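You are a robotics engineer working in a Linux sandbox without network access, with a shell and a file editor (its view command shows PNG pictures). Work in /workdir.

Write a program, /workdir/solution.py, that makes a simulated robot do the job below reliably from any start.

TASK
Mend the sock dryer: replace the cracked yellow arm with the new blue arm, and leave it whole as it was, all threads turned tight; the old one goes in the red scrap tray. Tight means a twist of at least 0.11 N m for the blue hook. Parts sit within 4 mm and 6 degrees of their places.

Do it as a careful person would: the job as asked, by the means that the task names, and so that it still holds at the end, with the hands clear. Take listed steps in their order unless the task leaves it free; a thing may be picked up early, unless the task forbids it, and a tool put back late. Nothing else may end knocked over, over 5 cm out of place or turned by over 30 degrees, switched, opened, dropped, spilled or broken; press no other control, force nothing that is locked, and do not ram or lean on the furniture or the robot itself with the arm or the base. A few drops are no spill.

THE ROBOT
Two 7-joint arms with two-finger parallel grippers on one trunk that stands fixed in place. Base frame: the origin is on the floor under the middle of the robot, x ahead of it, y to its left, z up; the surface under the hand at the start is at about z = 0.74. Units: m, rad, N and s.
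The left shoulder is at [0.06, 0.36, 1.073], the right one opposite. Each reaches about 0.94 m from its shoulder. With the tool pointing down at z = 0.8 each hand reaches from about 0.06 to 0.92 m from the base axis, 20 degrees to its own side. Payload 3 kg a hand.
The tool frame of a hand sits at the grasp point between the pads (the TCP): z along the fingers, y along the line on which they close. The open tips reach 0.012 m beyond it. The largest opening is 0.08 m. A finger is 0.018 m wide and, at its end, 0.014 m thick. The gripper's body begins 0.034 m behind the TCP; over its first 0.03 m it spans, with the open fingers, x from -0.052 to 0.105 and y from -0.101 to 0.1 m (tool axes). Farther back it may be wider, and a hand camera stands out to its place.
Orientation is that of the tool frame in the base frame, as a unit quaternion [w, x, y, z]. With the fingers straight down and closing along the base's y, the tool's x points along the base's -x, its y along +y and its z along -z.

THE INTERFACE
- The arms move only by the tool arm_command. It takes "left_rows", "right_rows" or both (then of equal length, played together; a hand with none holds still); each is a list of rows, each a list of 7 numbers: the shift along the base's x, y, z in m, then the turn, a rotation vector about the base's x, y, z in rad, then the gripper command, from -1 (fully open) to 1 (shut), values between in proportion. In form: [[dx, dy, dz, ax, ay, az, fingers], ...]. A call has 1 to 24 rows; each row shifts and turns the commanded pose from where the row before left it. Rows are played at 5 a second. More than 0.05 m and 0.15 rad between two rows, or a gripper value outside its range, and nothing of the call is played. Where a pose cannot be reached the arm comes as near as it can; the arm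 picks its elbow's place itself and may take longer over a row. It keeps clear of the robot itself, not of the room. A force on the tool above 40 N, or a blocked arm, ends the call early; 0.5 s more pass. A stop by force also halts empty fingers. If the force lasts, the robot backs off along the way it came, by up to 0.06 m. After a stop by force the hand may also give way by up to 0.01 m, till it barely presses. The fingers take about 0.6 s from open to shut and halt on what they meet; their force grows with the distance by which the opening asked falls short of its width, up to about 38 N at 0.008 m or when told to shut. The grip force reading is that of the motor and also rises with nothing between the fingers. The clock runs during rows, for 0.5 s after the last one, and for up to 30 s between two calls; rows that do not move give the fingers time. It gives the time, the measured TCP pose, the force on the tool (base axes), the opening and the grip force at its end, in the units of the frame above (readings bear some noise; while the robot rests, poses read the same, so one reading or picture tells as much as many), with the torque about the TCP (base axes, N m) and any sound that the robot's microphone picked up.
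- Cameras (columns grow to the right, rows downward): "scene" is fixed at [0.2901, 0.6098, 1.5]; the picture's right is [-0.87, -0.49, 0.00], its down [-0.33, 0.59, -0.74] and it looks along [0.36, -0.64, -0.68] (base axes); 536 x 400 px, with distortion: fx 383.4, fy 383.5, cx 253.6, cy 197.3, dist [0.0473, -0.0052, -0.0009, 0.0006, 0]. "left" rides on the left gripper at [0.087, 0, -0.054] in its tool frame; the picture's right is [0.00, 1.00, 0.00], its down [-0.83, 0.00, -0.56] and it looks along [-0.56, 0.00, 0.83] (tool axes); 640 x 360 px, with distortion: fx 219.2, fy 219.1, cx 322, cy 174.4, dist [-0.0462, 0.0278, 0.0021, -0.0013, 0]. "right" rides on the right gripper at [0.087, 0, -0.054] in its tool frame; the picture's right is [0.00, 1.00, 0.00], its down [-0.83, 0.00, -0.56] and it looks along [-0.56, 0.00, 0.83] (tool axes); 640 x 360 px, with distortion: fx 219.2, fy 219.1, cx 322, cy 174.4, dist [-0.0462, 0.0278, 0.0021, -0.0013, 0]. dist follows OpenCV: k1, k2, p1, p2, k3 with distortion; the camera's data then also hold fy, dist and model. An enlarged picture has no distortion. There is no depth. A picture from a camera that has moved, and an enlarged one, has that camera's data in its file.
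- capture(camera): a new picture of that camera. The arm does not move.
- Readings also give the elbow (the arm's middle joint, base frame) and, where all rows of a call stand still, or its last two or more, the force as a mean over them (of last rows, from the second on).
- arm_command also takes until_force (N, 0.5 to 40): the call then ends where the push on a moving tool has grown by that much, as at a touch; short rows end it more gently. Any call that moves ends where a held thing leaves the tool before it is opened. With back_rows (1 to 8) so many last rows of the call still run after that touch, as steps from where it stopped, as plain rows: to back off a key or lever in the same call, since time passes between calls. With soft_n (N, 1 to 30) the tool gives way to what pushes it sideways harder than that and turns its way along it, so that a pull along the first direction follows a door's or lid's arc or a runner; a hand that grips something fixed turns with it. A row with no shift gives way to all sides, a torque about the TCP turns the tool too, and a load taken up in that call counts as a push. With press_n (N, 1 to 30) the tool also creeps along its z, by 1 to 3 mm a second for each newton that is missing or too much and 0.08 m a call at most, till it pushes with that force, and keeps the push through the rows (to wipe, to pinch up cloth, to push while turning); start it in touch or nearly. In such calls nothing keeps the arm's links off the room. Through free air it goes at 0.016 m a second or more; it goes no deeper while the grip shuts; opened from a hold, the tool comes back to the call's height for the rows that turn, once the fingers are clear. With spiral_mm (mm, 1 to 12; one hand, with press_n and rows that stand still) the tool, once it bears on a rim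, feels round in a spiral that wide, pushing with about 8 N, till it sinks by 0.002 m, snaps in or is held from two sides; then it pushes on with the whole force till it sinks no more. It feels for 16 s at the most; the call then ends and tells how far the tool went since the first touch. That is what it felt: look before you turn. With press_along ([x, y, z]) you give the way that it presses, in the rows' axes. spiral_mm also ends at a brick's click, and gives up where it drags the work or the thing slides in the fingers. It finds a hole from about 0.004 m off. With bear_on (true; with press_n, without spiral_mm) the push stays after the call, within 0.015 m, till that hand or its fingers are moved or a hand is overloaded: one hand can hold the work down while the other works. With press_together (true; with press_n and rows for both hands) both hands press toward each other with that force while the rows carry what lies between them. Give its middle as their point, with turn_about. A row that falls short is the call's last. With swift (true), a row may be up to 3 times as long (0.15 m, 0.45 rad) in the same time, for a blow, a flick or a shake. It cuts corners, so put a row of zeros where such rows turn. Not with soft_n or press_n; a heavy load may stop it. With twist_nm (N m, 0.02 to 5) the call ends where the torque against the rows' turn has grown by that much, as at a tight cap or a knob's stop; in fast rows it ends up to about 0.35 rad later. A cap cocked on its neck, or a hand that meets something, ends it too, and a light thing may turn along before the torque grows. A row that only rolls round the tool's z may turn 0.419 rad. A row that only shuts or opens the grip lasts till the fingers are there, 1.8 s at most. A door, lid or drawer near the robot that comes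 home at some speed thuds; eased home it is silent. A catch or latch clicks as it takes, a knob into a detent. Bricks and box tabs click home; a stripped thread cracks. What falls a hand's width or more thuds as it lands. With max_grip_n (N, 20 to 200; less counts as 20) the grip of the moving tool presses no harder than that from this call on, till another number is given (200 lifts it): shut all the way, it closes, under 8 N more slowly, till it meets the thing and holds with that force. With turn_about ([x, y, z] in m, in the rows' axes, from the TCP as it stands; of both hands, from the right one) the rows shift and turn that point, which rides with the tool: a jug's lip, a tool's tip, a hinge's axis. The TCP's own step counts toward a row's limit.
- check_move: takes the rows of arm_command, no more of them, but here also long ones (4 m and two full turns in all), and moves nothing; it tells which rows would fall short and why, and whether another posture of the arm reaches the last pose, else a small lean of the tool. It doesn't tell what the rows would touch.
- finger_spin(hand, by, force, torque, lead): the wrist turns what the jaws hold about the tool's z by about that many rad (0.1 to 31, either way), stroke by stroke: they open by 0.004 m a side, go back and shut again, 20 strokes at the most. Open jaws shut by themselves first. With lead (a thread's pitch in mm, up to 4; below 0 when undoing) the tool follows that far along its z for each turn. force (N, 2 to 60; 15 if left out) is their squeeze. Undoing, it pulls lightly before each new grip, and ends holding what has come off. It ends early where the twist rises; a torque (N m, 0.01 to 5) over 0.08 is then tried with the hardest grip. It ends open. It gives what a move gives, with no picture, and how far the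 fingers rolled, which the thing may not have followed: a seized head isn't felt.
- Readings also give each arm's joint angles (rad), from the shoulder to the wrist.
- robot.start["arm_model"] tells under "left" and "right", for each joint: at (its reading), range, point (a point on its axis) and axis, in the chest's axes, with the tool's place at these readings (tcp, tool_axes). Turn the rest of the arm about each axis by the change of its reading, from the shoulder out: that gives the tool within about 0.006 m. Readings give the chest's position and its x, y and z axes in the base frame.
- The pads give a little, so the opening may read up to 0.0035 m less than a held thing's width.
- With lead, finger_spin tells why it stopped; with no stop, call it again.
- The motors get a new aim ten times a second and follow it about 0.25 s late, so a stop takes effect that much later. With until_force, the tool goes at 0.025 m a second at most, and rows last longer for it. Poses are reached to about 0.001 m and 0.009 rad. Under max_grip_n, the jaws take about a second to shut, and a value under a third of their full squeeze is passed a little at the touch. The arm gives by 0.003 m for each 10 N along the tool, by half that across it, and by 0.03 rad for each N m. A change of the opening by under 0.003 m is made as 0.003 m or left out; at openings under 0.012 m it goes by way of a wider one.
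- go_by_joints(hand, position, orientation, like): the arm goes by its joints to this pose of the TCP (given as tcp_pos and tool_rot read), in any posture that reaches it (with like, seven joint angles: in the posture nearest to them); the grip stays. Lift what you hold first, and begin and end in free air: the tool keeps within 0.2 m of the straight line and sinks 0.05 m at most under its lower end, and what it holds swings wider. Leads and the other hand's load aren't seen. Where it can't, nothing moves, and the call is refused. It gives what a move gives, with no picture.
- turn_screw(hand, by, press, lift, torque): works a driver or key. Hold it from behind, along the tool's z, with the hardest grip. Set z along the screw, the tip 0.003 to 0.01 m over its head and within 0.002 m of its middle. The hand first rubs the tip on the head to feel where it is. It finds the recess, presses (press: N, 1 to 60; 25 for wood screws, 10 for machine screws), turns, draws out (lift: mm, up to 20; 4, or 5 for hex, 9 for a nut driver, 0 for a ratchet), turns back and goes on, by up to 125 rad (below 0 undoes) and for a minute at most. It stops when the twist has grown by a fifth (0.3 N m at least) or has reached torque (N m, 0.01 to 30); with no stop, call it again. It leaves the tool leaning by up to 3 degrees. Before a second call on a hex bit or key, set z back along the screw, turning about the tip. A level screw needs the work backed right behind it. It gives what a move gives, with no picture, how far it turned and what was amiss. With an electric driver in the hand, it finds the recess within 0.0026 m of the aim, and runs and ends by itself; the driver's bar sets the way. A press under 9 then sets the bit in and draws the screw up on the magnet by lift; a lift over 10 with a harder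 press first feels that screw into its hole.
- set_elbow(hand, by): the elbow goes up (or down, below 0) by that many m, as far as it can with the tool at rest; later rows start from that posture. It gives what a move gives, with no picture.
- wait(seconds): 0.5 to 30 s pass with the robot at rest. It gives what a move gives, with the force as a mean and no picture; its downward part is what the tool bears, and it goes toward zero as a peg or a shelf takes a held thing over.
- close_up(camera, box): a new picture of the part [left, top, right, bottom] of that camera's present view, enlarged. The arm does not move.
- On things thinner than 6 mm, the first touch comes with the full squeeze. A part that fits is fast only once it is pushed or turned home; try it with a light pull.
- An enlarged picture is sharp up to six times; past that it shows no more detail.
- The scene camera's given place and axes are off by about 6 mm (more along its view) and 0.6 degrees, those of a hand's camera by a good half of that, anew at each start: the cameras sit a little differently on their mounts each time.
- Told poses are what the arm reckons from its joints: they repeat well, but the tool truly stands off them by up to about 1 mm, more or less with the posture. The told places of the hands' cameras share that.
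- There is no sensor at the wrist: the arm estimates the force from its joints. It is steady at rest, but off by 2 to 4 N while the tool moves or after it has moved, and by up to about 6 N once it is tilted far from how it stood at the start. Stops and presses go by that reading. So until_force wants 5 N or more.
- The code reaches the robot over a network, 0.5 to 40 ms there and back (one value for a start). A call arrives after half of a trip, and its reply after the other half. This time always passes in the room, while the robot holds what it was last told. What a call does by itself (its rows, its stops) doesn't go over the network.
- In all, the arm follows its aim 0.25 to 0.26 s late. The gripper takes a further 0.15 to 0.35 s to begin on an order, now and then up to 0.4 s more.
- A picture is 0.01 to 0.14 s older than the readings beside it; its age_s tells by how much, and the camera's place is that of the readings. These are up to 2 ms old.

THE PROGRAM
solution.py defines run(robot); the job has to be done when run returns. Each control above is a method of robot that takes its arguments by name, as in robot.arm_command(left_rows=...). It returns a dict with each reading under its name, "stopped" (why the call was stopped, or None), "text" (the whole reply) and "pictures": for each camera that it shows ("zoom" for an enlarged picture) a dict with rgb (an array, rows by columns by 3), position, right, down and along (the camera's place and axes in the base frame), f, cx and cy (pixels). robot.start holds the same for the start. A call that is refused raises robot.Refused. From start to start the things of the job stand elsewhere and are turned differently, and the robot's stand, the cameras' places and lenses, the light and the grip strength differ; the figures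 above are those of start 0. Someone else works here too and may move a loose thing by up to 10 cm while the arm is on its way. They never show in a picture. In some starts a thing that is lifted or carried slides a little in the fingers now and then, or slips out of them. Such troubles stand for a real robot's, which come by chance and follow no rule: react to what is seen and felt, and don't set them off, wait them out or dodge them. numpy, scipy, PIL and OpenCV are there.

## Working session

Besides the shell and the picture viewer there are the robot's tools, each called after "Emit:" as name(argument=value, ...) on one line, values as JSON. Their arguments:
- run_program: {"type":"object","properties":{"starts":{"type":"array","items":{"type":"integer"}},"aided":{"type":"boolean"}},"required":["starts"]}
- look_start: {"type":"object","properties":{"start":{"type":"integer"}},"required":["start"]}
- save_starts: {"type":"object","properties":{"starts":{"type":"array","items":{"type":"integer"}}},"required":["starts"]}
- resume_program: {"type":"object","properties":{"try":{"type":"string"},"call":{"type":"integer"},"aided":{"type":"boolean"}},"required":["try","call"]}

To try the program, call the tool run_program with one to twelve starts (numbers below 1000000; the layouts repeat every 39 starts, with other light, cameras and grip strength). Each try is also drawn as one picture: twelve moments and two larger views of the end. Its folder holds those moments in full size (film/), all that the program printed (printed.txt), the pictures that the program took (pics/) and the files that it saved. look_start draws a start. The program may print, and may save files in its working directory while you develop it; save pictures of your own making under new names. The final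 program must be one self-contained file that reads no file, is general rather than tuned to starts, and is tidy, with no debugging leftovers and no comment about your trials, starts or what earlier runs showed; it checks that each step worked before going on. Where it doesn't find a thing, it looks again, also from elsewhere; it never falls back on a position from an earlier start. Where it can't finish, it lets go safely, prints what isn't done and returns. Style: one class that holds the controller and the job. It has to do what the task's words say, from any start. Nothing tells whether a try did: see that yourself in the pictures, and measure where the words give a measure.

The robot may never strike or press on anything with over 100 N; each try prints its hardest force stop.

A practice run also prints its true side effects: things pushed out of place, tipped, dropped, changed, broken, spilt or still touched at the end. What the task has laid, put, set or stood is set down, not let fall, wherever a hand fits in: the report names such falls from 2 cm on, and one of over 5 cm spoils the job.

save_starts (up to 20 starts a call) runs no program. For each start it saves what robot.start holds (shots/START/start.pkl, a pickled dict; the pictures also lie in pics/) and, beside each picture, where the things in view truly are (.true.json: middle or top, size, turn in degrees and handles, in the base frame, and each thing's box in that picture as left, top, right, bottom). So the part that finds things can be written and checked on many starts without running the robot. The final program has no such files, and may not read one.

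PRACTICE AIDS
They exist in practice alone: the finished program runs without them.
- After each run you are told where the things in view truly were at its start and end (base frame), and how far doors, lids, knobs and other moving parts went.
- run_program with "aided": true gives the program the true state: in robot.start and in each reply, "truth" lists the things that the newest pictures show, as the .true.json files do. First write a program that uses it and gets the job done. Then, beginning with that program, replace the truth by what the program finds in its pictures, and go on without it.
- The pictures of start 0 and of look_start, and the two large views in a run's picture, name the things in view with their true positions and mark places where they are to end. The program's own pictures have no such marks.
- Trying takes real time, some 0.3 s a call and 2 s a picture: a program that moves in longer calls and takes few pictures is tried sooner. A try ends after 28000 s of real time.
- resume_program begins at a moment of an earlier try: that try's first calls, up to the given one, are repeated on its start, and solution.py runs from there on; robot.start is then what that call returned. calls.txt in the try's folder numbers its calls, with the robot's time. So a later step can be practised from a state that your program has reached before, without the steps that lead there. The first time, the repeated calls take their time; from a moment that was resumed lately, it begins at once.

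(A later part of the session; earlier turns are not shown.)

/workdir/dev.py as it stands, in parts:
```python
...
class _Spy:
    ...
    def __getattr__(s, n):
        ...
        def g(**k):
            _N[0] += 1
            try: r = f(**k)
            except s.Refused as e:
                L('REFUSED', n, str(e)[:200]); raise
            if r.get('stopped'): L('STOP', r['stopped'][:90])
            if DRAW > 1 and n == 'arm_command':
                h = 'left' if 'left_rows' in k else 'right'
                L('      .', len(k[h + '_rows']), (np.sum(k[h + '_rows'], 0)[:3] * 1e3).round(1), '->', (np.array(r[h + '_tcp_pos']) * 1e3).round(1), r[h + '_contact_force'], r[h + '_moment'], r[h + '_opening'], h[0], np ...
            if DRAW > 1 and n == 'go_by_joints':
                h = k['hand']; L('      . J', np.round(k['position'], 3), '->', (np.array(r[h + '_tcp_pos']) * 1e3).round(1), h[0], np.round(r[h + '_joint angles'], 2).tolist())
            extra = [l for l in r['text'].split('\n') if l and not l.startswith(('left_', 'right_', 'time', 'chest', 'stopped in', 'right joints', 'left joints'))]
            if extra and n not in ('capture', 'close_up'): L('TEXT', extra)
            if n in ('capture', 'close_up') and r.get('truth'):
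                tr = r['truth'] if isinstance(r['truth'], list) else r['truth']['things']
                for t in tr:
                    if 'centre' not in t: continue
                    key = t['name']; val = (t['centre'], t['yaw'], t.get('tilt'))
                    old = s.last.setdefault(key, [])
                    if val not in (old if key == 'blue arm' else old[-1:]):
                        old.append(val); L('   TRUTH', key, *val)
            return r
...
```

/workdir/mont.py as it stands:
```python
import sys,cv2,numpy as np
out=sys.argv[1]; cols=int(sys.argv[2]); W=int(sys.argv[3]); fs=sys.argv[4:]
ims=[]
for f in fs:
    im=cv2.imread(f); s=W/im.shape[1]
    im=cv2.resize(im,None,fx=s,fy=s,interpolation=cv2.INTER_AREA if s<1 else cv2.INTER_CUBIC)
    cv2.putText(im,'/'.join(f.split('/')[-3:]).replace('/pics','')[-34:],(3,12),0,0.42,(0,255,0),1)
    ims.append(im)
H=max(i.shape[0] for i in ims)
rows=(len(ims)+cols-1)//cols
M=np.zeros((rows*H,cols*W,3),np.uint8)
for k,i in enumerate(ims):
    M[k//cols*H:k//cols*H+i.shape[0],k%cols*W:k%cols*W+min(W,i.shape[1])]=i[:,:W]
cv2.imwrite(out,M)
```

```bash
cd /workdir && sed -n 1200,1560p src/main.py
```

```text
            column, row = self.cells(place[:3, 3]).round().astype(int)
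            patch = np.s_[row - 6:row + 7, column - 6:column + 7]
            if self.note_table(self.look(hand))[patch].mean() < 0.1:
                return self.put_down(hand, place)
            self.bare[patch] = -3
        raise RuntimeError(f"there is no place to put the {self.held[hand][0]}")

    def meeting(self, giver):
        """A pose of the held part in the air and a grip with which the other hand can take it there; or None."""
        taker, (name, in_hand) = self.other(giver), self.held[giver]
        first, relief = inv(in_hand), self.relief(giver)
        at = (min(self.dryer[giver][0, 3] - 0.14, 0.58), 0, self.table + 0.26)
        for grip in self.second_grips(name, first, self.width[giver]):
            a, b = first[:3, 2], grip[0][:3, 2]
            upright = Rotation.align_vectors([(0, 0, -1), (0, self.SIDE[taker], 0)], [a + b, a - b])[0].as_matrix()
            for yaw, lean in sorted(lattice((-0.9, 0.9), (-0.3, 0.3), step=0.3), key=norm):
                pose = frame(at, (0, 0, yaw)) @ frame(turn=(lean, 0, 0)) @ frame(turn=upright) @ frame(-grip[0][:3, 3])
                tools = {giver: pose @ first, taker: pose @ grip[0]}
                if all(self.fits(tool, 0.08, relief) and self.can_reach(hand, tool, withdrawn(tool, 0.12))
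                       for hand, tool in tools.items()):
                    return pose, grip
        return None

    def hand_over(self, giver):
        """Pass a part that is held by its side to the other hand, which takes it by its top; False if it cannot."""
        taker, name = self.other(giver), self.held[giver][0]
        self.measure_grip(giver)
        meeting = self.meeting(giver)
        if meeting is None:
            return False
        pose, grip = meeting
        self.travel(giver, self.holding(giver, pose))
        self.measure_grip(giver)
        self.travel(taker, withdrawn(self.everything()[name] @ grip[0], 0.12))
        self.pick_up(taker, name, grip)
        self.let_go(giver)
        self.move(giver, withdrawn(self.tool(giver), 0.07))
        return True

    def fetch(self, name, aim, user):
        """Get a part into a hand that can bring it to its destination (see choose_grip); returns the hand."""
        for _ in range(8):
            hand = self.holder(name)
            if hand is None:
                hand, grip = self.choose_grip(name, aim)
                self.work_with(hand)
                self.pick_up(hand, name, grip)
                if name != "hook" or not self.on_stud(hand, self.everything()[name]):
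                    self.draw_out(hand, 0.045 if self.tool(hand)[2, 3] > self.table + 0.05 else 0.015)
            self.work_with(hand)
            if aim(hand, self.held[hand][1]) is not None:
                return hand
            if name == "old arm" or not self.hand_over(hand):
                self.put_aside(hand, user)
                self.locate(user, name)
        raise RuntimeError(f"the {name} could not be taken the right way")

    def fetch_for(self, name, seat):
        """Get a part into a hand that can lower it into its seat, which is given in the dryer's frame."""
        def aim(hand, in_hand):
            tool = self.dryer[hand] @ seat @ inv(in_hand)
            return tool if tilt(tool @ self.DOWN) < 0.35 and self.can_reach(hand, tool, raised(tool, 0.06)) else None

        return self.fetch(name, aim, self.hub_hand())

    def line_up(self, hand, seat, height):
        """Bring the held part to this height over its seat, which is given in the dryer's frame."""
        def tool(dryer, lift):
            return self.holding(hand, raised(dryer @ seat, height + lift))

        self.travel(hand, self.above(hand, tool(self.dryer[hand], 0.05), 0))
        self.measure_grip(hand)
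        self.move(hand, tool(self.dryer[hand], 0.015), 0.02)
        self.settle(hand, tool(self.measure_dryer(hand), 0), self.held[hand][1][:3, 3])

    def height_over(self, hand, seat):
        return (self.tool(hand) @ self.held[hand][1])[2, 3] - (self.dryer[hand] @ seat)[2, 3]

    def find_socket(self, hand):
        """Dip the new arm's tenon into the slot a little too far out, and slide it to the slot's inner end."""
        seat = self.slot()
        for aside in (0, 0.0008, -0.0008):
            self.line_up(hand, seat @ frame((0.003, aside, 0)), 0.044)
            self.feel(hand, raised(self.tool(hand), 0.032 - self.height_over(hand, seat)), 5, 0.0015)
            self.measure_grip(hand)
            if self.height_over(hand, seat) < 0.035:
                self.feel(hand, frame(-0.005 * self.dryer[hand][:3, 0]) @ self.tool(hand), 5, 0.0005)
                return
            self.draw_out(hand, 0.02)
        raise RuntimeError("the new arm's tenon missed its slot")

    def let_down(self, hand, seat):
        """Lower the held part into its seat, feeling for the stud if need be; if it stops short, lift it again."""
        name, start = self.held[hand][0], self.tool(hand)[2, 3]
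        self.feel(hand, raised(self.tool(hand), -self.height_over(hand, seat) - 0.003), 6)
        if self.height_over(hand, seat) > 0.003 and name != "new arm":
            self.play(hand, [np.zeros(6)] * 6, press_n=8, spiral_mm=3)
            self.check_grip(hand)
        if self.height_over(hand, seat) > 0.003:
            self.draw_out(hand, start + 0.02 - self.tool(hand)[2, 3])
            raise RuntimeError(f"the {name} did not go into its seat")

    # ------------------------------------------------------------------ the thread

    def on_stud(self, hand, pose):
        """Whether the lid or the hook, at this pose, is on the hub's stud."""
        place = (inv(self.dryer[hand]) @ pose)[:3, 3]
        return norm(place[:2]) < 0.006 and -0.008 < place[2] < 0.03 and tilt(pose) < 0.3

    def turn_hook(self, hand, angle, rate, **options):
        """Turn the held hook about the stud, rising or sinking with its thread."""
        axis, start = frame(self.dryer[hand][:3, 3]), self.tool(hand)
        turns = np.linspace(0, angle, int(np.ceil(abs(angle) / rate)) + 1)[1:]
        stopped = self.follow(hand, [axis @ frame((0, 0, self.PITCH * turn / (2 * np.pi)), (0, 0, turn))
                                     @ inv(axis) @ start for turn in turns], **options)
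        self.undone += self.roll(hand, self.tool(hand)) - self.roll(hand, start)
        self.check_grip(hand)
        return stopped

    def stroke(self, hand, way):
        """The size of the next stroke in this direction: up to a quarter turn past the wrist's middle."""
        return min(np.pi, np.pi / 2 - way * self.roll(hand, self.tool(hand)))

    def regrip(self, hand, swing):
        """Open wide, swing the hand by this angle and grip the hook on the stud again."""
        self.forget(hand)
        self.set_opening(hand, 0.08)
        lift = self.LID_HEIGHT + self.PITCH * max(self.undone, 0) / (2 * np.pi)
        hook = self.pose["hook"] = frame(apply(self.dryer[hand], (0, 0, lift)), (0, 0, heading(self.pose["hook"])))
        to_axis = np.r_[hook[:2, 3] - self.tool(hand)[:2, 3], 0, 0, 0, 0]
        if self.play(hand, [to_axis, np.zeros(6)] + [np.array([0, 0, 0, 0, 0, swing / 8])] * 8):
            raise RuntimeError("the fingers touched the hook")
        grip = min(self.top_grips("hook"), key=lambda grip: norm((hook @ grip[0] - self.tool(hand))[:3, :3]))
        self.move(hand, hook @ grip[0])
        if not self.close_on(hand, "hook", hook, grip):
            raise RuntimeError("the fingers missed the hook")

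    def is_fast(self, hand):
        """Try the held hook with a light pull."""
        before = self.tool(hand)[2, 3]
        self.play(hand, [np.array([0, 0, 0.0015, 0, 0, 0])] * 2)
        self.check_grip(hand)
        if self.tool(hand)[2, 3] - before > 0.0011:
            return False
        self.play(hand, [np.array([0, 0, -0.0015, 0, 0, 0])] * 2)
        return True

    def unscrew(self, hand):
        """Turn the held hook until it comes off."""
        self.tight = False
        for _ in range(30):
            if self.stroke(hand, 1) > 0.2 and self.turn_hook(hand, self.stroke(hand, 1), 0.14):
                self.let_go(hand)
                raise RuntimeError("the hook could not be turned")
            if not self.is_fast(hand):
                self.draw_out(hand, 0.02)
                self.thread = max(self.thread, self.undone)
                return
            self.regrip(hand, -np.pi)
        raise LookupError("the hook does not come off")

    def start_thread(self, hand):
        """Press the hook lightly on the stud and turn it until the thread holds it."""
        self.undone = self.thread - np.pi / 2
        if self.stroke(hand, -1) < 1.2:
            self.regrip(hand, np.pi)
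        self.turn_hook(hand, -self.stroke(hand, -1), 0.14, press_n=4)
        if not self.is_fast(hand):
            self.draw_out(hand, 0.02)
            raise RuntimeError("the hook's thread did not take")

    def twist(self, hand):
        """The torque about the vertical that the resting hand bears."""
        self.play(hand, [np.zeros(6)] * 3)
        return self.now[hand + "_moment"][2]

    def is_pried(self, hand):
        """Whether the hook levers the jaws apart, which takes well over twice the twist that is asked for."""
        return self.opening(hand) > self.width[hand] + 0.0015

    def tighten(self, hand):
        """Creep on until the hook is tight and, if that takes little more, faces as it did; False if it turns freely."""
        for step in range(16):
            twist, pried = self.twist(hand), self.is_pried(hand)
            ahead = heading(inv(self.dryer[hand] @ self.hook_seat) @ self.everything()["hook"])
            if pried or twist > 0.8 or (twist > 0.5 and not 0.0 < ahead < 0.5):
                self.forget(hand)
                self.set_opening(hand, 0.03)
                self.tight = twist - self.twist(hand) > (0.11 if pried else 0.25)
                self.move(hand, withdrawn(self.tool(hand), 0.05), 0.02)
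                return True
            if step >= 7 and twist < 0.2:
                break
            self.turn_hook(hand, -0.035, 0.02)
        return False

    def screw_on(self, hand):
        """Turn the held hook down its thread until it is tight, and let it go."""
        for _ in range(40):
            if self.stroke(hand, -1) < 0.2:
                self.regrip(hand, np.pi)
            swift = min(self.undone - 1.2 * np.pi, self.stroke(hand, -1))
            if swift > 0.1:
                stopped = self.turn_hook(hand, -swift, 0.14, twist_nm=0.5)
            else:
                stopped = self.turn_hook(hand, -self.stroke(hand, -1), 0.07, twist_nm=0.3)
            if (stopped or self.is_pried(hand) or self.now[hand + "_moment"][2] > 0.45) and self.tighten(hand):
                return
            if self.undone < -4 * np.pi:
                break
        self.let_go(hand)
        raise RuntimeError("the hook does not come tight")

    # ------------------------------------------------------------------ the job

    def hub_hand(self):
        return self.nearest_hand(self.dryer["left"])

    def is_aside(self, hand, name):
        """Whether a part is down on the table."""
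        return apply(self.pose[name], np.vstack(self.pieces(name)))[:, 2].min() < self.table + 0.02

    def is_scrapped(self, hand, name):
        """Whether the old arm lies within the tray's rim."""
        self.locate(hand, "tray")
        corners = apply(inv(self.pose["tray"]) @ self.pose[name], np.vstack(self.pieces(name)))
        return (np.abs(corners) < (0.111, 0.073, 0.03)).all()

    def seat(self, name):
        """Where a part belongs, in the dryer's frame."""
        return {"new arm": self.slot(0, self.ARM_SAG), "lid": np.eye(4), "hook": self.hook_seat}[name]

    def is_fitted(self, hand, name):
        """Whether a close look shows a part in its seat, and the hook has been turned tight."""
        seat = self.dryer[hand] @ self.seat(name)
        if name != "new arm":
            seat = frame(seat[:3, 3], (0, 0, heading(self.pose[name])))
        corners = np.vstack(self.THINGS[name][1])
        if norm(apply(seat, corners) - apply(self.pose[name], corners), axis=1).max() > 0.012:
            return False
        pose, share = self.examine(hand, name, seat, (0.002, 0.002, 0.002, 0.01, 0.01, 0.03 if name != "lid" else 1e-4))
        if not self.is_match(name, share) or norm(apply(seat, corners) - apply(pose, corners), axis=1).mean() > 0.0035:
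            return False
        self.pose[name] = seat
        return name != "hook" or self.tight

    def take_off(self, name):
        """Take the hook or the lid off the dryer and stand it on the table."""
        def aim(hand, in_hand):
            pose = self.everything()[name]
            return pose if hand == self.hub_hand() or not self.on_stud(hand, pose) else None

        hand = self.fetch(name, aim, self.hub_hand())
        pose = self.everything()[name]
        if name == "hook" and self.on_stud(hand, pose):
            if self.hook_seat is None:
                self.hook_seat = frame((0, 0, self.LID_HEIGHT), (0, 0, heading(inv(self.dryer[hand]) @ pose)))
            self.unscrew(hand)
        self.put_aside(hand, self.hub_hand())

    def scrap(self, name):
        """Lay the old arm in the tray, after a last look at where that stands."""
        hand = self.fetch(name, self.tray_place, self.nearest_hand(self.pose["tray"]))
        for _ in range(3):
            place = self.tray_place(hand, self.held[hand][1])
            if place is None:
                break
            self.hover(hand, place)
            before = self.pose["tray"]
            self.pose["tray"], share = self.glance(hand, "tray", before)
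            if not self.is_match("tray", share):
                self.pose["tray"] = before
                self.locate(hand, "tray")
            elif norm(self.pose["tray"][:2, 3] - before[:2, 3]) < 0.008:
                return self.put_down(hand, place)
        raise RuntimeError("the hand did not get over the tray")

    def fit_arm(self, name):
        """Let the new arm into its slot."""
        hand = self.fetch_for(name, self.slot())
        self.find_socket(hand)
        self.let_down(hand, self.slot())
        self.let_go(hand)

    def fit_lid(self, name):
        """Let the lid down over the stud."""
        hand = self.fetch_for(name, self.seat(name))
        self.line_up(hand, self.seat(name), 0.043)
        self.let_down(hand, self.seat(name))
        self.let_go(hand)

    def fit_hook(self, name):
        """Screw the hook on, starting it so that it will face as it did when it is tight."""
        seat = self.seat(name) @ frame((0, 0, 0.005), (0, 0, 0.35))
        hand = self.hub_hand()
        if name in self.pose and self.on_stud(hand, self.pose[name]):
            self.pick_up(hand, name, self.choose_grip(name, lambda taker, _: seat if taker == hand else None)[1])
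            if self.is_fast(hand):
                return self.screw_on(hand)
            self.draw_out(hand, 0.02)
        hand = self.fetch_for(name, seat)
        self.line_up(hand, seat, 0.02)
        self.let_down(hand, seat)
        self.start_thread(hand)
        self.screw_on(hand)

    def bring(self, name, action, is_done):
        """Repeat an action on a part until a fresh look shows that it has worked."""
        for turn in range(8):
            try:
                if not self.holder(name):
                    hand = self.hub_hand() if name in ("hook", "lid") else self.nearest_hand(self.pose[name])
                    self.locate(hand, name)
                    if is_done(hand, name):
                        return
                if turn < 7:
                    action(name)
            except (RuntimeError, self.robot.Refused) as trouble:
                print(f"Trouble: {trouble}.")
        raise RuntimeError(f"too much went wrong with the {name}")

    def withdraw(self):
        """Put down whatever is held and take both hands clear."""
        for hand in sorted(self.SIDE, key=lambda hand: hand in self.held):
            try:
                if hand in self.held:
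                    self.put_aside(hand, hand)
                self.park(hand)
            except (RuntimeError, self.robot.Refused) as trouble:
                print(f"The {hand} hand could not be taken clear: {trouble}.")

    def run(self):
        steps = [("take off the hook", "hook", self.take_off, self.is_aside),
                 ("take off the lid", "lid", self.take_off, self.is_aside),
                 ("scrap the old arm", "old arm", self.scrap, self.is_scrapped),
                 ("fit the new arm", "new arm", self.fit_arm, self.is_fitted),
                 ("put the lid back", "lid", self.fit_lid, self.is_fitted),
                 ("screw the hook tight", "hook", self.fit_hook, self.is_fitted)]
        try:
            self.survey()
            for hand in sorted(self.SIDE, key=lambda hand: hand == self.hub_hand()):
                self.calibrate(hand)
            while steps:
                self.bring(*steps[0][1:])
                steps.pop(0)
            print("The dryer is mended and the old arm is in the tray.")
        except (RuntimeError, LookupError, self.robot.Refused) as trouble:
            print(f"Giving up: {trouble}. Not done: {', '.join(step[0] for step in steps)}.")
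        self.withdraw()


def run(robot):
    DryerRepair(robot).run()
```

```bash
cd /workdir && W=190 ./lg.sh 028_start11 '499.0 #332' | head -70; cat lg.sh; ls runs/028_start11 runs/028_start11/pics | head -100
```

```text
 499.0 #332 < settle(right) = None tcp [526.8 123.2 845.3 | 120.2 -0.1 0.2] F[1.4, 1.1, 0.4] M[-0.22, 0.18, 0.07] op 0.0299
 501.5 #333 < feel(right) = 0.0008 tcp [527.0 123.5 814.1 | 120.7 0.3 0.2] F[2.3, -0.3, 0.9] M[0.13, 0.4, 0.14] op 0.0299
 501.5 #334 STOP stopped in row 1 (right hand): the force on the tool passed its limit at 40 N (the reading
 501.5 #334 TEXT ['stops so far: 1, the hardest at 40 N']
 502.6 #335 TEXT ['stops so far: 1, the hardest at 40 N']
 505.9 #335 < feel(right, 15) = 0.0005 tcp [526.9 123.8 859.7 | 120.7 0.3 0.3] F[0.8, 0.3, -1.4] M[0.05, 0.22, 0.04] op 0.0076
 505.9 #335 < fetch = right 
 505.9 #335 > line_up(right, 0.0200)
 505.9 #336 TEXT ['stops so far: 1, the hardest at 40 N']
 507.7 #337 TEXT ['stops so far: 1, the hardest at 40 N']
 512.3 #338 TRUTH blue hook [0.678, -0.046, 0.955] -69.0 8
 512.3 #338 < examine() = ([676.0 -40.3 913.1 | 110.7 -7.0 0.2], 0.7477) 
 512.3 #338 grip change(tool frame) [0.7 -0.6 1.2 | 0.1 6.8 0.2] now [676.0 -40.3 913.1 | 110.7 -7.0 0.2]
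 512.3 #339 TEXT ['stops so far: 1, the hardest at 40 N']
 513.3 #340 TRUTH blue hook [0.68, -0.052, 0.92] -70.0 1
 513.3 #340 < measure_dryer() = [679.6 -50.1 820.4 | 150.1 0.0 0.0] 
 513.3 #341 TEXT ['stops so far: 1, the hardest at 40 N']
 514.2 #342 TEXT ['stops so far: 1, the hardest at 40 N']
 514.9 #342 < settle(right, [-0.0018 -0.0009 0.0764]) = None tcp [676.3 -40.0 939.1 | -69.4 -6.4 0.2] F[0.4, 0.7, 0.5] M[-0.09, 0.25, 0.05] op 0.0076
 514.9 #342 > let_down(right)
 514.9 #343 STOP stopped in row 8 (right hand): the force on the tool changed by as much as was asked; the 
 514.9 #343 TEXT ['stops so far: 1, the hardest at 40 N']
 517.0 #344 STOP stopped in row 1 (right hand): the force on the tool changed by as much as was asked; the 
 517.0 #344 TEXT ['stops so far: 1, the hardest at 40 N']
 518.1 #344 < feel(right, 6) = 0.0039 tcp [676.0 -39.1 919.9 | -69.4 -6.4 0.4] F[1.7, 0.1, 1.5] M[0.13, 0.29, 0.41] op 0.0076
 518.1 #344 > start_thread(right)
 518.1 #345 TEXT ['stops so far: 1, the hardest at 40 N']
 520.4 #346 TEXT ['stops so far: 1, the hardest at 40 N']
 522.9 #347 TEXT ['stops so far: 1, the hardest at 40 N']
 523.8 #348 TEXT ['stops so far: 1, the hardest at 40 N']
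 525.9 #348 < regrip(right, 3.1416) = None tcp [683.7 -60.0 918.4 | 110.3 0.2 -0.3] F[-1.0, 1.6, 0.5] M[-0.2, 0.11, 0.03] op 0.0079
 525.9 #349 TEXT ['stops so far: 1, the hardest at 40 N']
 529.9 #349 < turn_hook(right, -2.2616, 0.1400) = None tcp [669.5 -46.1 917.7 | -19.3 0.1 -0.2] F[-2.9, -0.7, 5.1] M[-0.15, 0.06, 0.02] op 0.0079
 529.9 #350 TEXT ['stops so far: 1, the hardest at 40 N']
 530.8 #351 TEXT ['stops so far: 1, the hardest at 40 N']
 531.7 #351 < is_fast(right) = True tcp [669.4 -46.1 917.7 | -19.3 0.1 -0.2] F[-2.9, 0.9, 4.1] M[-0.12, 0.07, 0.06] op 0.0079
 531.7 #351 > screw_on(right)
 531.7 #352 TEXT ['stops so far: 1, the hardest at 40 N']
 533.9 #353 TEXT ['stops so far: 1, the hardest at 40 N']
 536.4 #354 TEXT ['stops so far: 1, the hardest at 40 N']
 537.1 #355 TEXT ['stops so far: 1, the hardest at 40 N']
 539.0 #355 < regrip(right, 3.1416) = None tcp [669.5 -45.9 917.8 | 160.4 -0.1 0.0] F[2.1, 2.4, 0.3] M[-0.04, 0.19, 0.0] op 0.0079
 539.0 #356 TEXT ['stops so far: 1, the hardest at 40 N']
 544.2 #356 < turn_hook(right, -3.1093, 0.1400) = None tcp [690.5 -53.6 917.3 | -18.4 -0.0 -0.2] F[0.9, 3.9, 1.0] M[0.14, 0.53, -0.09] op 0.0076
 544.2 #357 TEXT ['stops so far: 1, the hardest at 40 N']
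 546.1 #358 TEXT ['stops so far: 1, the hardest at 40 N']
 548.6 #359 TEXT ['stops so far: 1, the hardest at 40 N']
 549.4 #360 TEXT ['stops so far: 1, the hardest at 40 N']
 551.5 #360 < regrip(right, 3.1416) = None tcp [690.8 -53.6 917.4 | 161.4 -0.2 0.3] F[0.8, 2.1, -0.3] M[-0.2, 0.01, -0.2] op 0.0079
 551.5 #361 TEXT ['stops so far: 1, the hardest at 40 N']
 560.2 #361 < turn_hook(right, -3.1416, 0.1400) = None tcp [668.9 -46.0 916.7 | -18.6 -0.1 -0.3] F[-0.3, 1.8, 0.2] M[-0.04, 0.06, 0.05] op 0.0079
 560.2 #362 TEXT ['stops so far: 1, the hardest at 40 N']
 562.3 #363 TEXT ['stops so far: 1, the hardest at 40 N']
 564.9 #364 TEXT ['stops so far: 1, the hardest at 40 N']
 565.6 #365 TEXT ['stops so far: 1, the hardest at 40 N']
 567.7 #365 < regrip(right, 3.1416) = None tcp [670.1 -46.4 915.4 | 160.8 -0.1 0.1] F[3.9, 3.1, 0.2] M[-0.14, 0.34, -0.08] op 0.0079
 567.7 #366 TEXT ['stops so far: 1, the hardest at 40 N']
 573.2 #366 < turn_hook(right, -3.1166, 0.1400) = None tcp [689.5 -52.9 915.0 | -17.8 0.1 0.2] F[3.8, 6.8, 1.3] M[-0.22, 0.44, 0.04] op 0.0079
 573.2 #367 TEXT ['stops so far: 1, the hardest at 40 N']
 575.6 #368 TEXT ['stops so far: 1, the hardest at 40 N']
 578.1 #369 TEXT ['stops so far: 1, the hardest at 40 N']
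 579.0 #370 TEXT ['stops so far: 1, the hardest at 40 N']
 581.1 #370 < regrip(right, 3.1416) = None tcp [690.5 -53.1 916.3 | 162.1 -0.0 -0.2] F[-0.1, 0.1, 0.5] M[-0.15, 0.22, 0.01] op 0.0079
 581.1 #371 TEXT ['stops so far: 1, the hardest at 40 N']
 586.3 #371 < turn_hook(right, -3.1416, 0.1400) = None tcp [669.5 -46.2 915.7 | -18.3 -0.2 -0.3] F[0.2, 0.4, 0.8] M[0.11, 0.01, 0.07] op 0.0079
 586.3 #372 TEXT ['stops so far: 1, the hardest at 40 N']
 588.2 #373 TEXT ['stops so far: 1, the hardest at 40 N']
 590.8 #374 TEXT ['stops so far: 1, the hardest at 40 N']
 591.5 #375 TEXT ['stops so far: 1, the hardest at 40 N']
 593.4 #375 < regrip(right, 3.1416) = None tcp [669.3 -46.4 914.5 | 161.5 -0.2 0.1] F[3.1, 2.8, 0.9] M[-0.16, 0.39, 0.08] op 0.0079
#!/bin/bash
# lg.sh run [from-pattern] : compact log
f=$(ls -d runs/$1*| head -1)/log.txt
sed -n "/${2:-survey}/,\$p" $f | grep -v '^ *[0-9.]* #[0-9]* *\. ' | sed -e 's/  */ /g' -e 's/(\(right\|left\), \[[^]]*\]/(\1/' | cut -c1-${W:-170}
runs/028_start11:
calls.txt
film
film.png
log.txt
pics
printed.txt
solution.py

runs/028_start11/pics:
000_left.json
000_left.png
000_right.json
000_right.png
000_scene.json
000_scene.png
005_left.json
005_left.png
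006_zoom.json
006_zoom.png
010_left.json
010_left.png
011_zoom.json
011_zoom.png
014_left.json
014_left.png
015_zoom.json
015_zoom.png
020_right.json
020_right.png
021_zoom.json
021_zoom.png
025_right.json
025_right.png
026_zoom.json
026_zoom.png
030_right.json
030_right.png
031_zoom.json
031_zoom.png
033_right.json
033_right.png
037_zoom.json
037_zoom.png
127_right.json
127_right.png
130_right.json
130_right.png
132_right.json
132_right.png
134_right.json
134_right.png
152_right.json
152_right.png
153_zoom.json
153_zoom.png
162_right.json
162_right.png
164_right.json
164_right.png
167_right.json
167_right.png
169_right.json
169_right.png
175_zoom.json
175_zoom.png
189_left.json
189_left.png
191_left.json
191_left.png
192_zoom.json
192_zoom.png
202_left.json
202_left.png
204_left.json
204_left.png
207_right.json
207_right.png
212_zoom.json
212_zoom.png
226_zoom.json
226_zoom.png
228_zoom.json
228_zoom.png
237_zoom.json
237_zoom.png
245_right.json
245_right.png
246_zoom.json
246_zoom.png
249_right.json
249_right.png
253_zoom.json
253_zoom.png
267_right.json
267_right.png
269_right.json
269_right.png
271_right.json
271_right.png
```

```bash
cd /workdir && python - <<'E'
s=open('dev.py').read()
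s=s.replace("'stopped in', 'right joints'","'stopped in', 'stops so far', 'right joints'")
open('dev.py','w').write(s)
s=open('lg.sh').read()
s=s.replace("| grep -v '^ *[0-9.]* #[0-9]* *\\. ' |","| grep -v '^ *[0-9.]* #[0-9]* *\\. ' | grep -v 'stops so far' |")
open('lg.sh','w').write(s)
E
cat lg.sh; W=200 ./lg.sh 028_start11 '#31[0-9] ' | head -45; sed -n 330,337p runs/028_start11/calls.txt | cut -c1-300; ls runs/028_start11/pics | grep png | tail -22 | tr '\n' ' '
```

```text
#!/bin/bash
# lg.sh run [from-pattern] : compact log
f=$(ls -d runs/$1*| head -1)/log.txt
sed -n "/${2:-survey}/,\$p" $f | grep -v '^ *[0-9.]* #[0-9]* *\. ' | grep -v 'stops so far' | sed -e 's/  */ /g' -e 's/(\(right\|left\), \[[^]]*\]/(\1/' | cut -c1-${W:-170}
 469.1 #310 TRUTH blue hook [0.552, -0.023, 0.977] -176.0 44
 469.1 #310 < examine() = ([555.8 -54.5 944.3 | 5.1 -0.6 -44.2], 0.8778) 
 469.1 #310 grip change(tool frame) [-0.9 0.1 1.8 | 0.0 -1.0 -0.3] now [555.8 -54.5 944.3 | 5.1 -0.6 -44.2]
 469.1 #310 < meeting() = None 
 469.1 #310 < hand_over = False 
 469.1 #310 > put_aside(left, right)
 469.1 #310 < free_place() = [520.8 132.2 739.4 | -60.0 0.0 0.0] 
 473.1 #312 TRUTH blue hook [0.521, 0.132, 0.918] 121.0 2
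 473.1 #312 > put_down(left)
 473.1 #313 TRUTH blue hook [0.52, 0.132, 0.919] 121.0 2
 473.1 #313 < examine() = ([519.8 132.8 876.0 | -59.6 0.9 0.2], 0.7212) 
 473.1 #313 grip change(tool frame) [0.4 -0.2 -2.8 | -0.0 1.1 0.0] now [519.8 132.8 876.0 | -59.6 0.9 0.2]
 474.7 #315 STOP stopped in row 12 (left hand): the force on the tool changed by as much as was asked; the 
 477.7 #316 STOP stopped in row 3 (left hand): the force on the tool changed by as much as was asked; the c
 478.9 #316 < feel(left, 5) = 0.0090 tcp [515.9 142.3 814.7 | -60.1 -0.3 -0.6] F[-0.5, -1.6, 0.0] M[0.07, -0.13, -0.1] op 0.0076
 481.9 #318 < let_go(left) = None tcp [515.8 143.2 864.5 | -60.0 -0.3 -0.6] F[0.8, -0.9, -1.8] M[0.13, 0.19, 0.07] op 0.0238
 481.9 #318 > locate(right, hook)
 488.8 #322 TRUTH blue hook [0.522, 0.133, 0.783] 120.0 0
 488.8 #322 < glance() = ([520.7 132.1 740.2 | -59.9 -0.0 -0.2], 0.9836) 
 488.8 #322 < choose_grip() = (right, ([11.0 0.0 75.0 | -0.0 0.0 180.0], 0.0080)) 
 488.8 #322 > pick_up(right, hook, ([11.0 0.0 75.0 | -0.0 0.0 180.0], 0.0080))
 494.6 #326 < examine() = ([521.0 132.7 739.9 | -59.6 0.1 -0.1], 0.8531) 
 499.0 #332 < settle(right) = None tcp [526.8 123.2 845.3 | 120.2 -0.1 0.2] F[1.4, 1.1, 0.4] M[-0.22, 0.18, 0.07] op 0.0299
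 501.5 #333 < feel(right) = 0.0008 tcp [527.0 123.5 814.1 | 120.7 0.3 0.2] F[2.3, -0.3, 0.9] M[0.13, 0.4, 0.14] op 0.0299
 501.5 #334 STOP stopped in row 1 (right hand): the force on the tool passed its limit at 40 N (the reading
 505.9 #335 < feel(right, 15) = 0.0005 tcp [526.9 123.8 859.7 | 120.7 0.3 0.3] F[0.8, 0.3, -1.4] M[0.05, 0.22, 0.04] op 0.0076
 505.9 #335 < fetch = right 
 505.9 #335 > line_up(right, 0.0200)
 512.3 #338 TRUTH blue hook [0.678, -0.046, 0.955] -69.0 8
 512.3 #338 < examine() = ([676.0 -40.3 913.1 | 110.7 -7.0 0.2], 0.7477) 
 512.3 #338 grip change(tool frame) [0.7 -0.6 1.2 | 0.1 6.8 0.2] now [676.0 -40.3 913.1 | 110.7 -7.0 0.2]
 513.3 #340 TRUTH blue hook [0.68, -0.052, 0.92] -70.0 1
 513.3 #340 < measure_dryer() = [679.6 -50.1 820.4 | 150.1 0.0 0.0] 
 514.9 #342 < settle(right, [-0.0018 -0.0009 0.0764]) = None tcp [676.3 -40.0 939.1 | -69.4 -6.4 0.2] F[0.4, 0.7, 0.5] M[-0.09, 0.25, 0.05] op 0.0076
 514.9 #342 > let_down(right)
 514.9 #343 STOP stopped in row 8 (right hand): the force on the tool changed by as much as was asked; the 
 517.0 #344 STOP stopped in row 1 (right hand): the force on the tool changed by as much as was asked; the 
 518.1 #344 < feel(right, 6) = 0.0039 tcp [676.0 -39.1 919.9 | -69.4 -6.4 0.4] F[1.7, 0.1, 1.5] M[0.13, 0.29, 0.41] op 0.0076
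 518.1 #344 > start_thread(right)
 525.9 #348 < regrip(right, 3.1416) = None tcp [683.7 -60.0 918.4 | 110.3 0.2 -0.3] F[-1.0, 1.6, 0.5] M[-0.2, 0.11, 0.03] op 0.0079
 529.9 #349 < turn_hook(right, -2.2616, 0.1400) = None tcp [669.5 -46.1 917.7 | -19.3 0.1 -0.2] F[-2.9, -0.7, 5.1] M[-0.15, 0.06, 0.02] op 0.0079
 531.7 #351 < is_fast(right) = True tcp [669.4 -46.1 917.7 | -19.3 0.1 -0.2] F[-2.9, 0.9, 4.1] M[-0.12, 0.07, 0.06] op 0.0079
 531.7 #351 > screw_on(right)
 539.0 #355 < regrip(right, 3.1416) = None tcp [669.5 -45.9 917.8 | 160.4 -0.1 0.0] F[2.1, 2.4, 0.3] M[-0.04, 0.19, 0.0] op 0.0079
 544.2 #356 < turn_hook(right, -3.1093, 0.1400) = None tcp [690.5 -53.6 917.3 | -18.4 -0.0 -0.2] F[0.9, 3.9, 1.0] M[0.14, 0.53, -0.09] op 0.0076
330 497.5 s arm_command
331 498.2 s arm_command
332 499.0 s arm_command
333 501.5 s arm_command
334 502.6 s arm_command
335 505.9 s arm_command
336 507.7 s arm_command
337 512.3 s go_by_joints
286_zoom.png 288_zoom.png 301_right.png 302_zoom.png 304_right.png 310_zoom.png 313_right.png 319_zoom.png 329_zoom.png 330_zoom.png 334_zoom.png 335_zoom.png 339_zoom.png 352_zoom.png 354_left.png 355_zoom.png 365_right.png 369_zoom.png 382_zoom.png 384_zoom.png 467_right.png 468_zoom.png 
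```

```bash
cd /workdir && cat off.py && cat /tmp/c.py 2>/dev/null | head -60; W=200 ./lg.sh 028_start11 '#26[0-9] ' | head -60; cd runs/028_start11/pics && python ../../../mont.py /tmp/m.png 3 640 319_zoom.png 329_zoom.png 330_zoom.png 334_zoom.png 335_zoom.png 339_zoom.png 352_zoom.png 369_zoom.png 382_zoom.png
```

```text
"""offline helpers: a job object from a saved start, views from saved pictures"""
import pickle,sys,json,numpy as np,cv2,importlib
sys.path.insert(0,'src')
from main import *
np.set_printoptions(precision=4,suppress=True,linewidth=200)
class R: pass
def P(T):
    return 'None' if T is None else f"[{T[0,3]*1e3:.1f} {T[1,3]*1e3:.1f} {T[2,3]*1e3:.1f} | {' '.join('%.1f'%v for v in Rotation.from_matrix(T[:3,:3]).as_euler('ZYX',degrees=True))}]"
def U(x,y,z,a,b,c): return frame(np.array([x,y,z])/1e3,Rotation.from_euler('ZYX',[a,b,c],degrees=True).as_matrix())
def job(s):
    r=R(); r.start=pickle.load(open(f'shots/{s}/start.pkl','rb')); return DryerRepair(r)
def pic(path):
    p=json.load(open(path+'.json')); p['rgb']=cv2.imread(path+'.png')[...,::-1].copy(); return p
def draw(j,view,pose,pieces,hiders=(),k=1):
    im=np.clip(view['rgb'],0,255).astype(np.uint8).copy()
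    im=cv2.resize(im,None,fx=k,fy=k,interpolation=cv2.INTER_CUBIC)
    T=inv(j.camera(view))@pose
    pts,_=j.outline(view,T,pieces,j.in_the_way(view,hiders))
    for u in j.pixels(view,apply(T,pts)): cv2.circle(im,tuple(int(v) for v in ((u+.5)*k-.5)*8),8,(0,255,0),-1,cv2.LINE_AA,3)
    return im[...,::-1]
import re,glob
def from_run(run):
    s=int(run.split('start')[1]); j=job(s)
    for h in ('right','left'): j.note(j.view(h,j.robot.start['pictures'][h]))
    for l in open(f'runs/{run}/log.txt'):
        m=re.search(r'mount (\w+) \[(.*?)\] dryer \[(.*?)\]',l)
        if m:
            f=lambda t:U(*[float(v) for v in t.replace('|',' ').split()])
            h=m[1]; j.mount[h]=j.told_mount[h]@f(m[2]); j.dryer[h]=f(m[3]); j.table=j.dryer[h][2,3]-j.HUB_HEIGHT; j.note_parts(j.dryer[h])
    return j
def wides(run):
    return [p[:-4] for p in sorted(glob.glob(f'runs/{run}/pics/*.png')) if ('left' in p or 'right' in p) and '000_' not in p]
from off import *
j=job(0); j.mount['left']=j.told_mount['left']@U(1.0,-1.5,-2.3,0,0,.1); j.mount['right']=j.told_mount['right']@U(.6,1.7,-2.0,.4,.2,0)
d='runs/026_start0/pics/'
def V(n,h,op=0.08):
    return dict(j.view(h,pic(d+n)),opening=op)
lying=U(752.5,295.6,749.5,176.5,0.1,89.9); inhub=U(665.5,-41.8,820.9,150,1.4,0)
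tv=[(V('199_left','left',.028),lying),(V('201_left','left',.028),lying),(V('173_zoom','left',.032),inhub),(V('188_zoom','left',.0101),U(757.3,240.6,905.2,-179.9,-25.9,0.4)),(V('165_right','right',.0465),inhub),(V('005_left','left',.08),inhub),(V('014_left','left',.035),inhub),(V('020_right','right',.08),inhub),(V('030_right','right',.035),inhub)]
def arm(x1,x2,w0,w1,w2,z0,z1,z2,t,tx,tz,ty):
    f=lambda x,w,z:box((x-w,x+w),(-t,t),(z,z))
    return [j.BAR,box((0,tx),(-ty,ty),(tz,-.01),.001)]+[np.vstack([f(x,*a),f(x,*b)]) for x in (x1,x2) for a,b in (((w0,z0),(w1,z1)),((w1,z1),(w2,z2)))]
def sc(p):
    s=[]
    for v,T in tv:
        pose,sh=j.refine([v],arm(*p),'yellow',T,(0.002,0.002,0.001,.01,.01,0.01),reach=0.004,hiders=[apply(U(680,-50,820.7,150,0,0),j.HUB)] if T is inhub else []); s.append(sh)
    return s
p=np.array([.0795,.144,.0098,.0055,.0042,-.0195,-.045,-.0695,.005,.012,-.038,.0048]); best=np.mean(sc(p)); print(best,np.round(sc(p),2))
for st in (.001,.0005):
  for it in range(1):
    for i in range(len(p)):
        for sg in (1,-1):
            while True:
                q=p.copy(); q[i]+=sg*st; v=np.mean(sc(q))
                if v>best+2e-3: best,p=v,q
                else: break
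  print(best,p,np.round(sc(p),2))
 400.4 #262 TRUTH hub lid [0.68, -0.05, 0.83] -9.0 0
 400.4 #262 < glance() = ([678.2 -50.5 821.6 | 150.0 0.4 0.2], 0.8824) 
 400.4 #263 < examine() = ([679.0 -49.8 821.2 | 150.0 -0.2 0.2], 0.9451) 
 400.4 #263 < is_fitted() = True 
 400.4 #263 > locate(right, hook)
 402.8 #265 < glance() = ([507.7 -278.8 756.8 | 140.6 -2.6 -101.2], 0.8800) 
 402.8 #265 < is_fitted() = False 
 402.8 #265 > fit_hook(hook)
 402.8 #265 > fetch(hook, f, right)
 402.8 #265 < choose_grip() = (right, ([0.0 -4.0 9.0 | 90.0 90.0 0.0], 0.0300)) 
 402.8 #265 > pick_up(right, hook, ([0.0 -4.0 9.0 | 90.0 90.0 0.0], 0.0300))
 414.4 #270 < examine() = ([507.8 -278.2 758.0 | 140.3 -2.6 -100.9], 0.5247) 
 414.4 #270 ! pick_up RuntimeError('the hook is not where it was')
 414.4 #270 ! fetch RuntimeError('the hook is not where it was')
 414.4 #270 ! fit_hook RuntimeError('the hook is not where it was')
 414.4 #270 > locate(right, hook)
 421.7 #273 < glance() = ([507.2 -279.0 757.1 | 140.4 -2.6 -101.2], 0.7600) 
 421.7 #273 < is_fitted() = False 
 421.7 #273 > fit_hook(hook)
 421.7 #273 > fetch(hook, f, right)
 421.7 #273 < choose_grip() = (right, ([0.0 -4.0 9.0 | 90.0 90.0 0.0], 0.0300)) 
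 421.7 #273 > pick_up(right, hook, ([0.0 -4.0 9.0 | 90.0 90.0 0.0], 0.0300))
 433.1 #278 < examine() = ([507.8 -278.2 758.6 | 140.5 -2.5 -100.7], 0.6165) 
 437.5 #284 < settle(right) = None tcp [499.1 -290.5 790.0 | -129.6 10.6 -2.1] F[2.0, 0.9, 0.6] M[0.02, 0.16, 0.02] op 0.0518
 440.1 #285 < feel(right) = 0.0011 tcp [501.5 -286.6 761.5 | -129.7 10.7 -2.6] F[1.2, 0.5, 1.3] M[0.06, 0.18, 0.17] op 0.0518
 443.3 #287 < feel(right, 15) = 0.0007 tcp [501.8 -285.9 776.1 | -129.9 10.7 -2.6] F[2.5, 0.1, -0.7] M[-0.03, 0.41, -0.05] op 0.0292
 443.3 #287 > hand_over(right)
 443.3 #288 TRUTH blue hook [0.481, -0.31, 0.765] -40.0 100
 443.3 #288 < examine() = ([507.9 -277.8 773.1 | 140.3 -2.4 -99.1], 0.4880) 
 443.3 #289 < examine() = ([508.0 -277.8 773.2 | 140.3 -2.4 -99.4], 0.4504) 
 443.3 #289 grip change(tool frame) [-0.0 0.0 0.0 | 0.0 0.0 0.0] now [508.3 -277.9 773.3 | 140.5 -2.6 -100.7]
 443.3 #289 < meeting() = ([551.0 -53.0 946.4 | 0.0 0.0 -45.0], ([-11.0 0.0 75.0 | 180.0 0.0 180.0], 0.0080)) 
 449.6 #293 TRUTH blue hook [0.551, -0.023, 0.977] -177.0 44
 449.6 #293 < examine() = ([551.3 -52.1 946.0 | 0.4 0.2 -44.0], 0.4523) 
 449.6 #294 < examine() = ([551.4 -52.0 945.9 | 0.3 0.2 -43.9], 0.4435) 
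 449.6 #294 grip change(tool frame) [-0.0 0.0 0.0 | 0.0 0.0 0.0] now [551.0 -52.9 946.5 | 0.1 0.1 -44.7]
 452.0 #295 > pick_up(left, hook, ([-11.0 0.0 75.0 | 180.0 0.0 180.0], 0.0080))
 454.0 #298 < examine() = ([553.9 -53.7 946.1 | 4.7 0.1 -44.4], 0.6164) 
 457.7 #303 < settle(left) = None tcp [536.9 18.8 1021.0 | 4.6 -0.1 -44.5] F[1.0, -1.2, -0.6] M[0.16, 0.06, -0.05] op 0.031
 460.2 #304 < feel(left) = 0.0003 tcp [538.8 -2.0 999.9 | 4.6 -0.1 -44.5] F[0.5, 0.1, 1.3] M[0.1, 0.21, -0.07] op 0.031
 464.8 #307 < let_go(right) = None tcp [551.3 -84.9 991.9 | 90.0 -45.3 0.2] F[3.5, 2.6, 1.0] M[-0.11, 0.45, 0.21] op 0.045
 465.7 #308 < hand_over = True 
 469.1 #309 > hand_over(left)
 469.1 #310 TRUTH blue hook [0.552, -0.023, 0.977] -176.0 44
 469.1 #310 < examine() = ([555.8 -54.5 944.3 | 5.1 -0.6 -44.2], 0.8778) 
 469.1 #310 grip change(tool frame) [-0.9 0.1 1.8 | 0.0 -1.0 -0.3] now [555.8 -54.5 944.3 | 5.1 -0.6 -44.2]
 469.1 #310 < meeting() = None 
 469.1 #310 < hand_over = False 
 469.1 #310 > put_aside(left, right)
 469.1 #310 < free_place() = [520.8 132.2 739.4 | -60.0 0.0 0.0] 
 473.1 #312 TRUTH blue hook [0.521, 0.132, 0.918] 121.0 2
 473.1 #312 > put_down(left)
 473.1 #313 TRUTH blue hook [0.52, 0.132, 0.919] 121.0 2
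 473.1 #313 < examine() = ([519.8 132.8 876.0 | -59.6 0.9 0.2], 0.7212) 
 473.1 #313 grip change(tool frame) [0.4 -0.2 -2.8 | -0.0 1.1 0.0] now [519.8 132.8 876.0 | -59.6 0.9 0.2]
 474.7 #315 STOP stopped in row 12 (left hand): the force on the tool changed by as much as was asked; the 
 477.7 #316 STOP stopped in row 3 (left hand): the force on the tool changed by as much as was asked; the c
 478.9 #316 < feel(left, 5) = 0.0090 tcp [515.9 142.3 814.7 | -60.1 -0.3 -0.6] F[-0.5, -1.6, 0.0] M[0.07, -0.13, -0.1] op 0.0076
 481.9 #318 < let_go(left) = None tcp [515.8 143.2 864.5 | -60.0 -0.3 -0.6] F[0.8, -0.9, -1.8] M[0.13, 0.19, 0.07] op 0.0238
 481.9 #318 > locate(right, hook)
```

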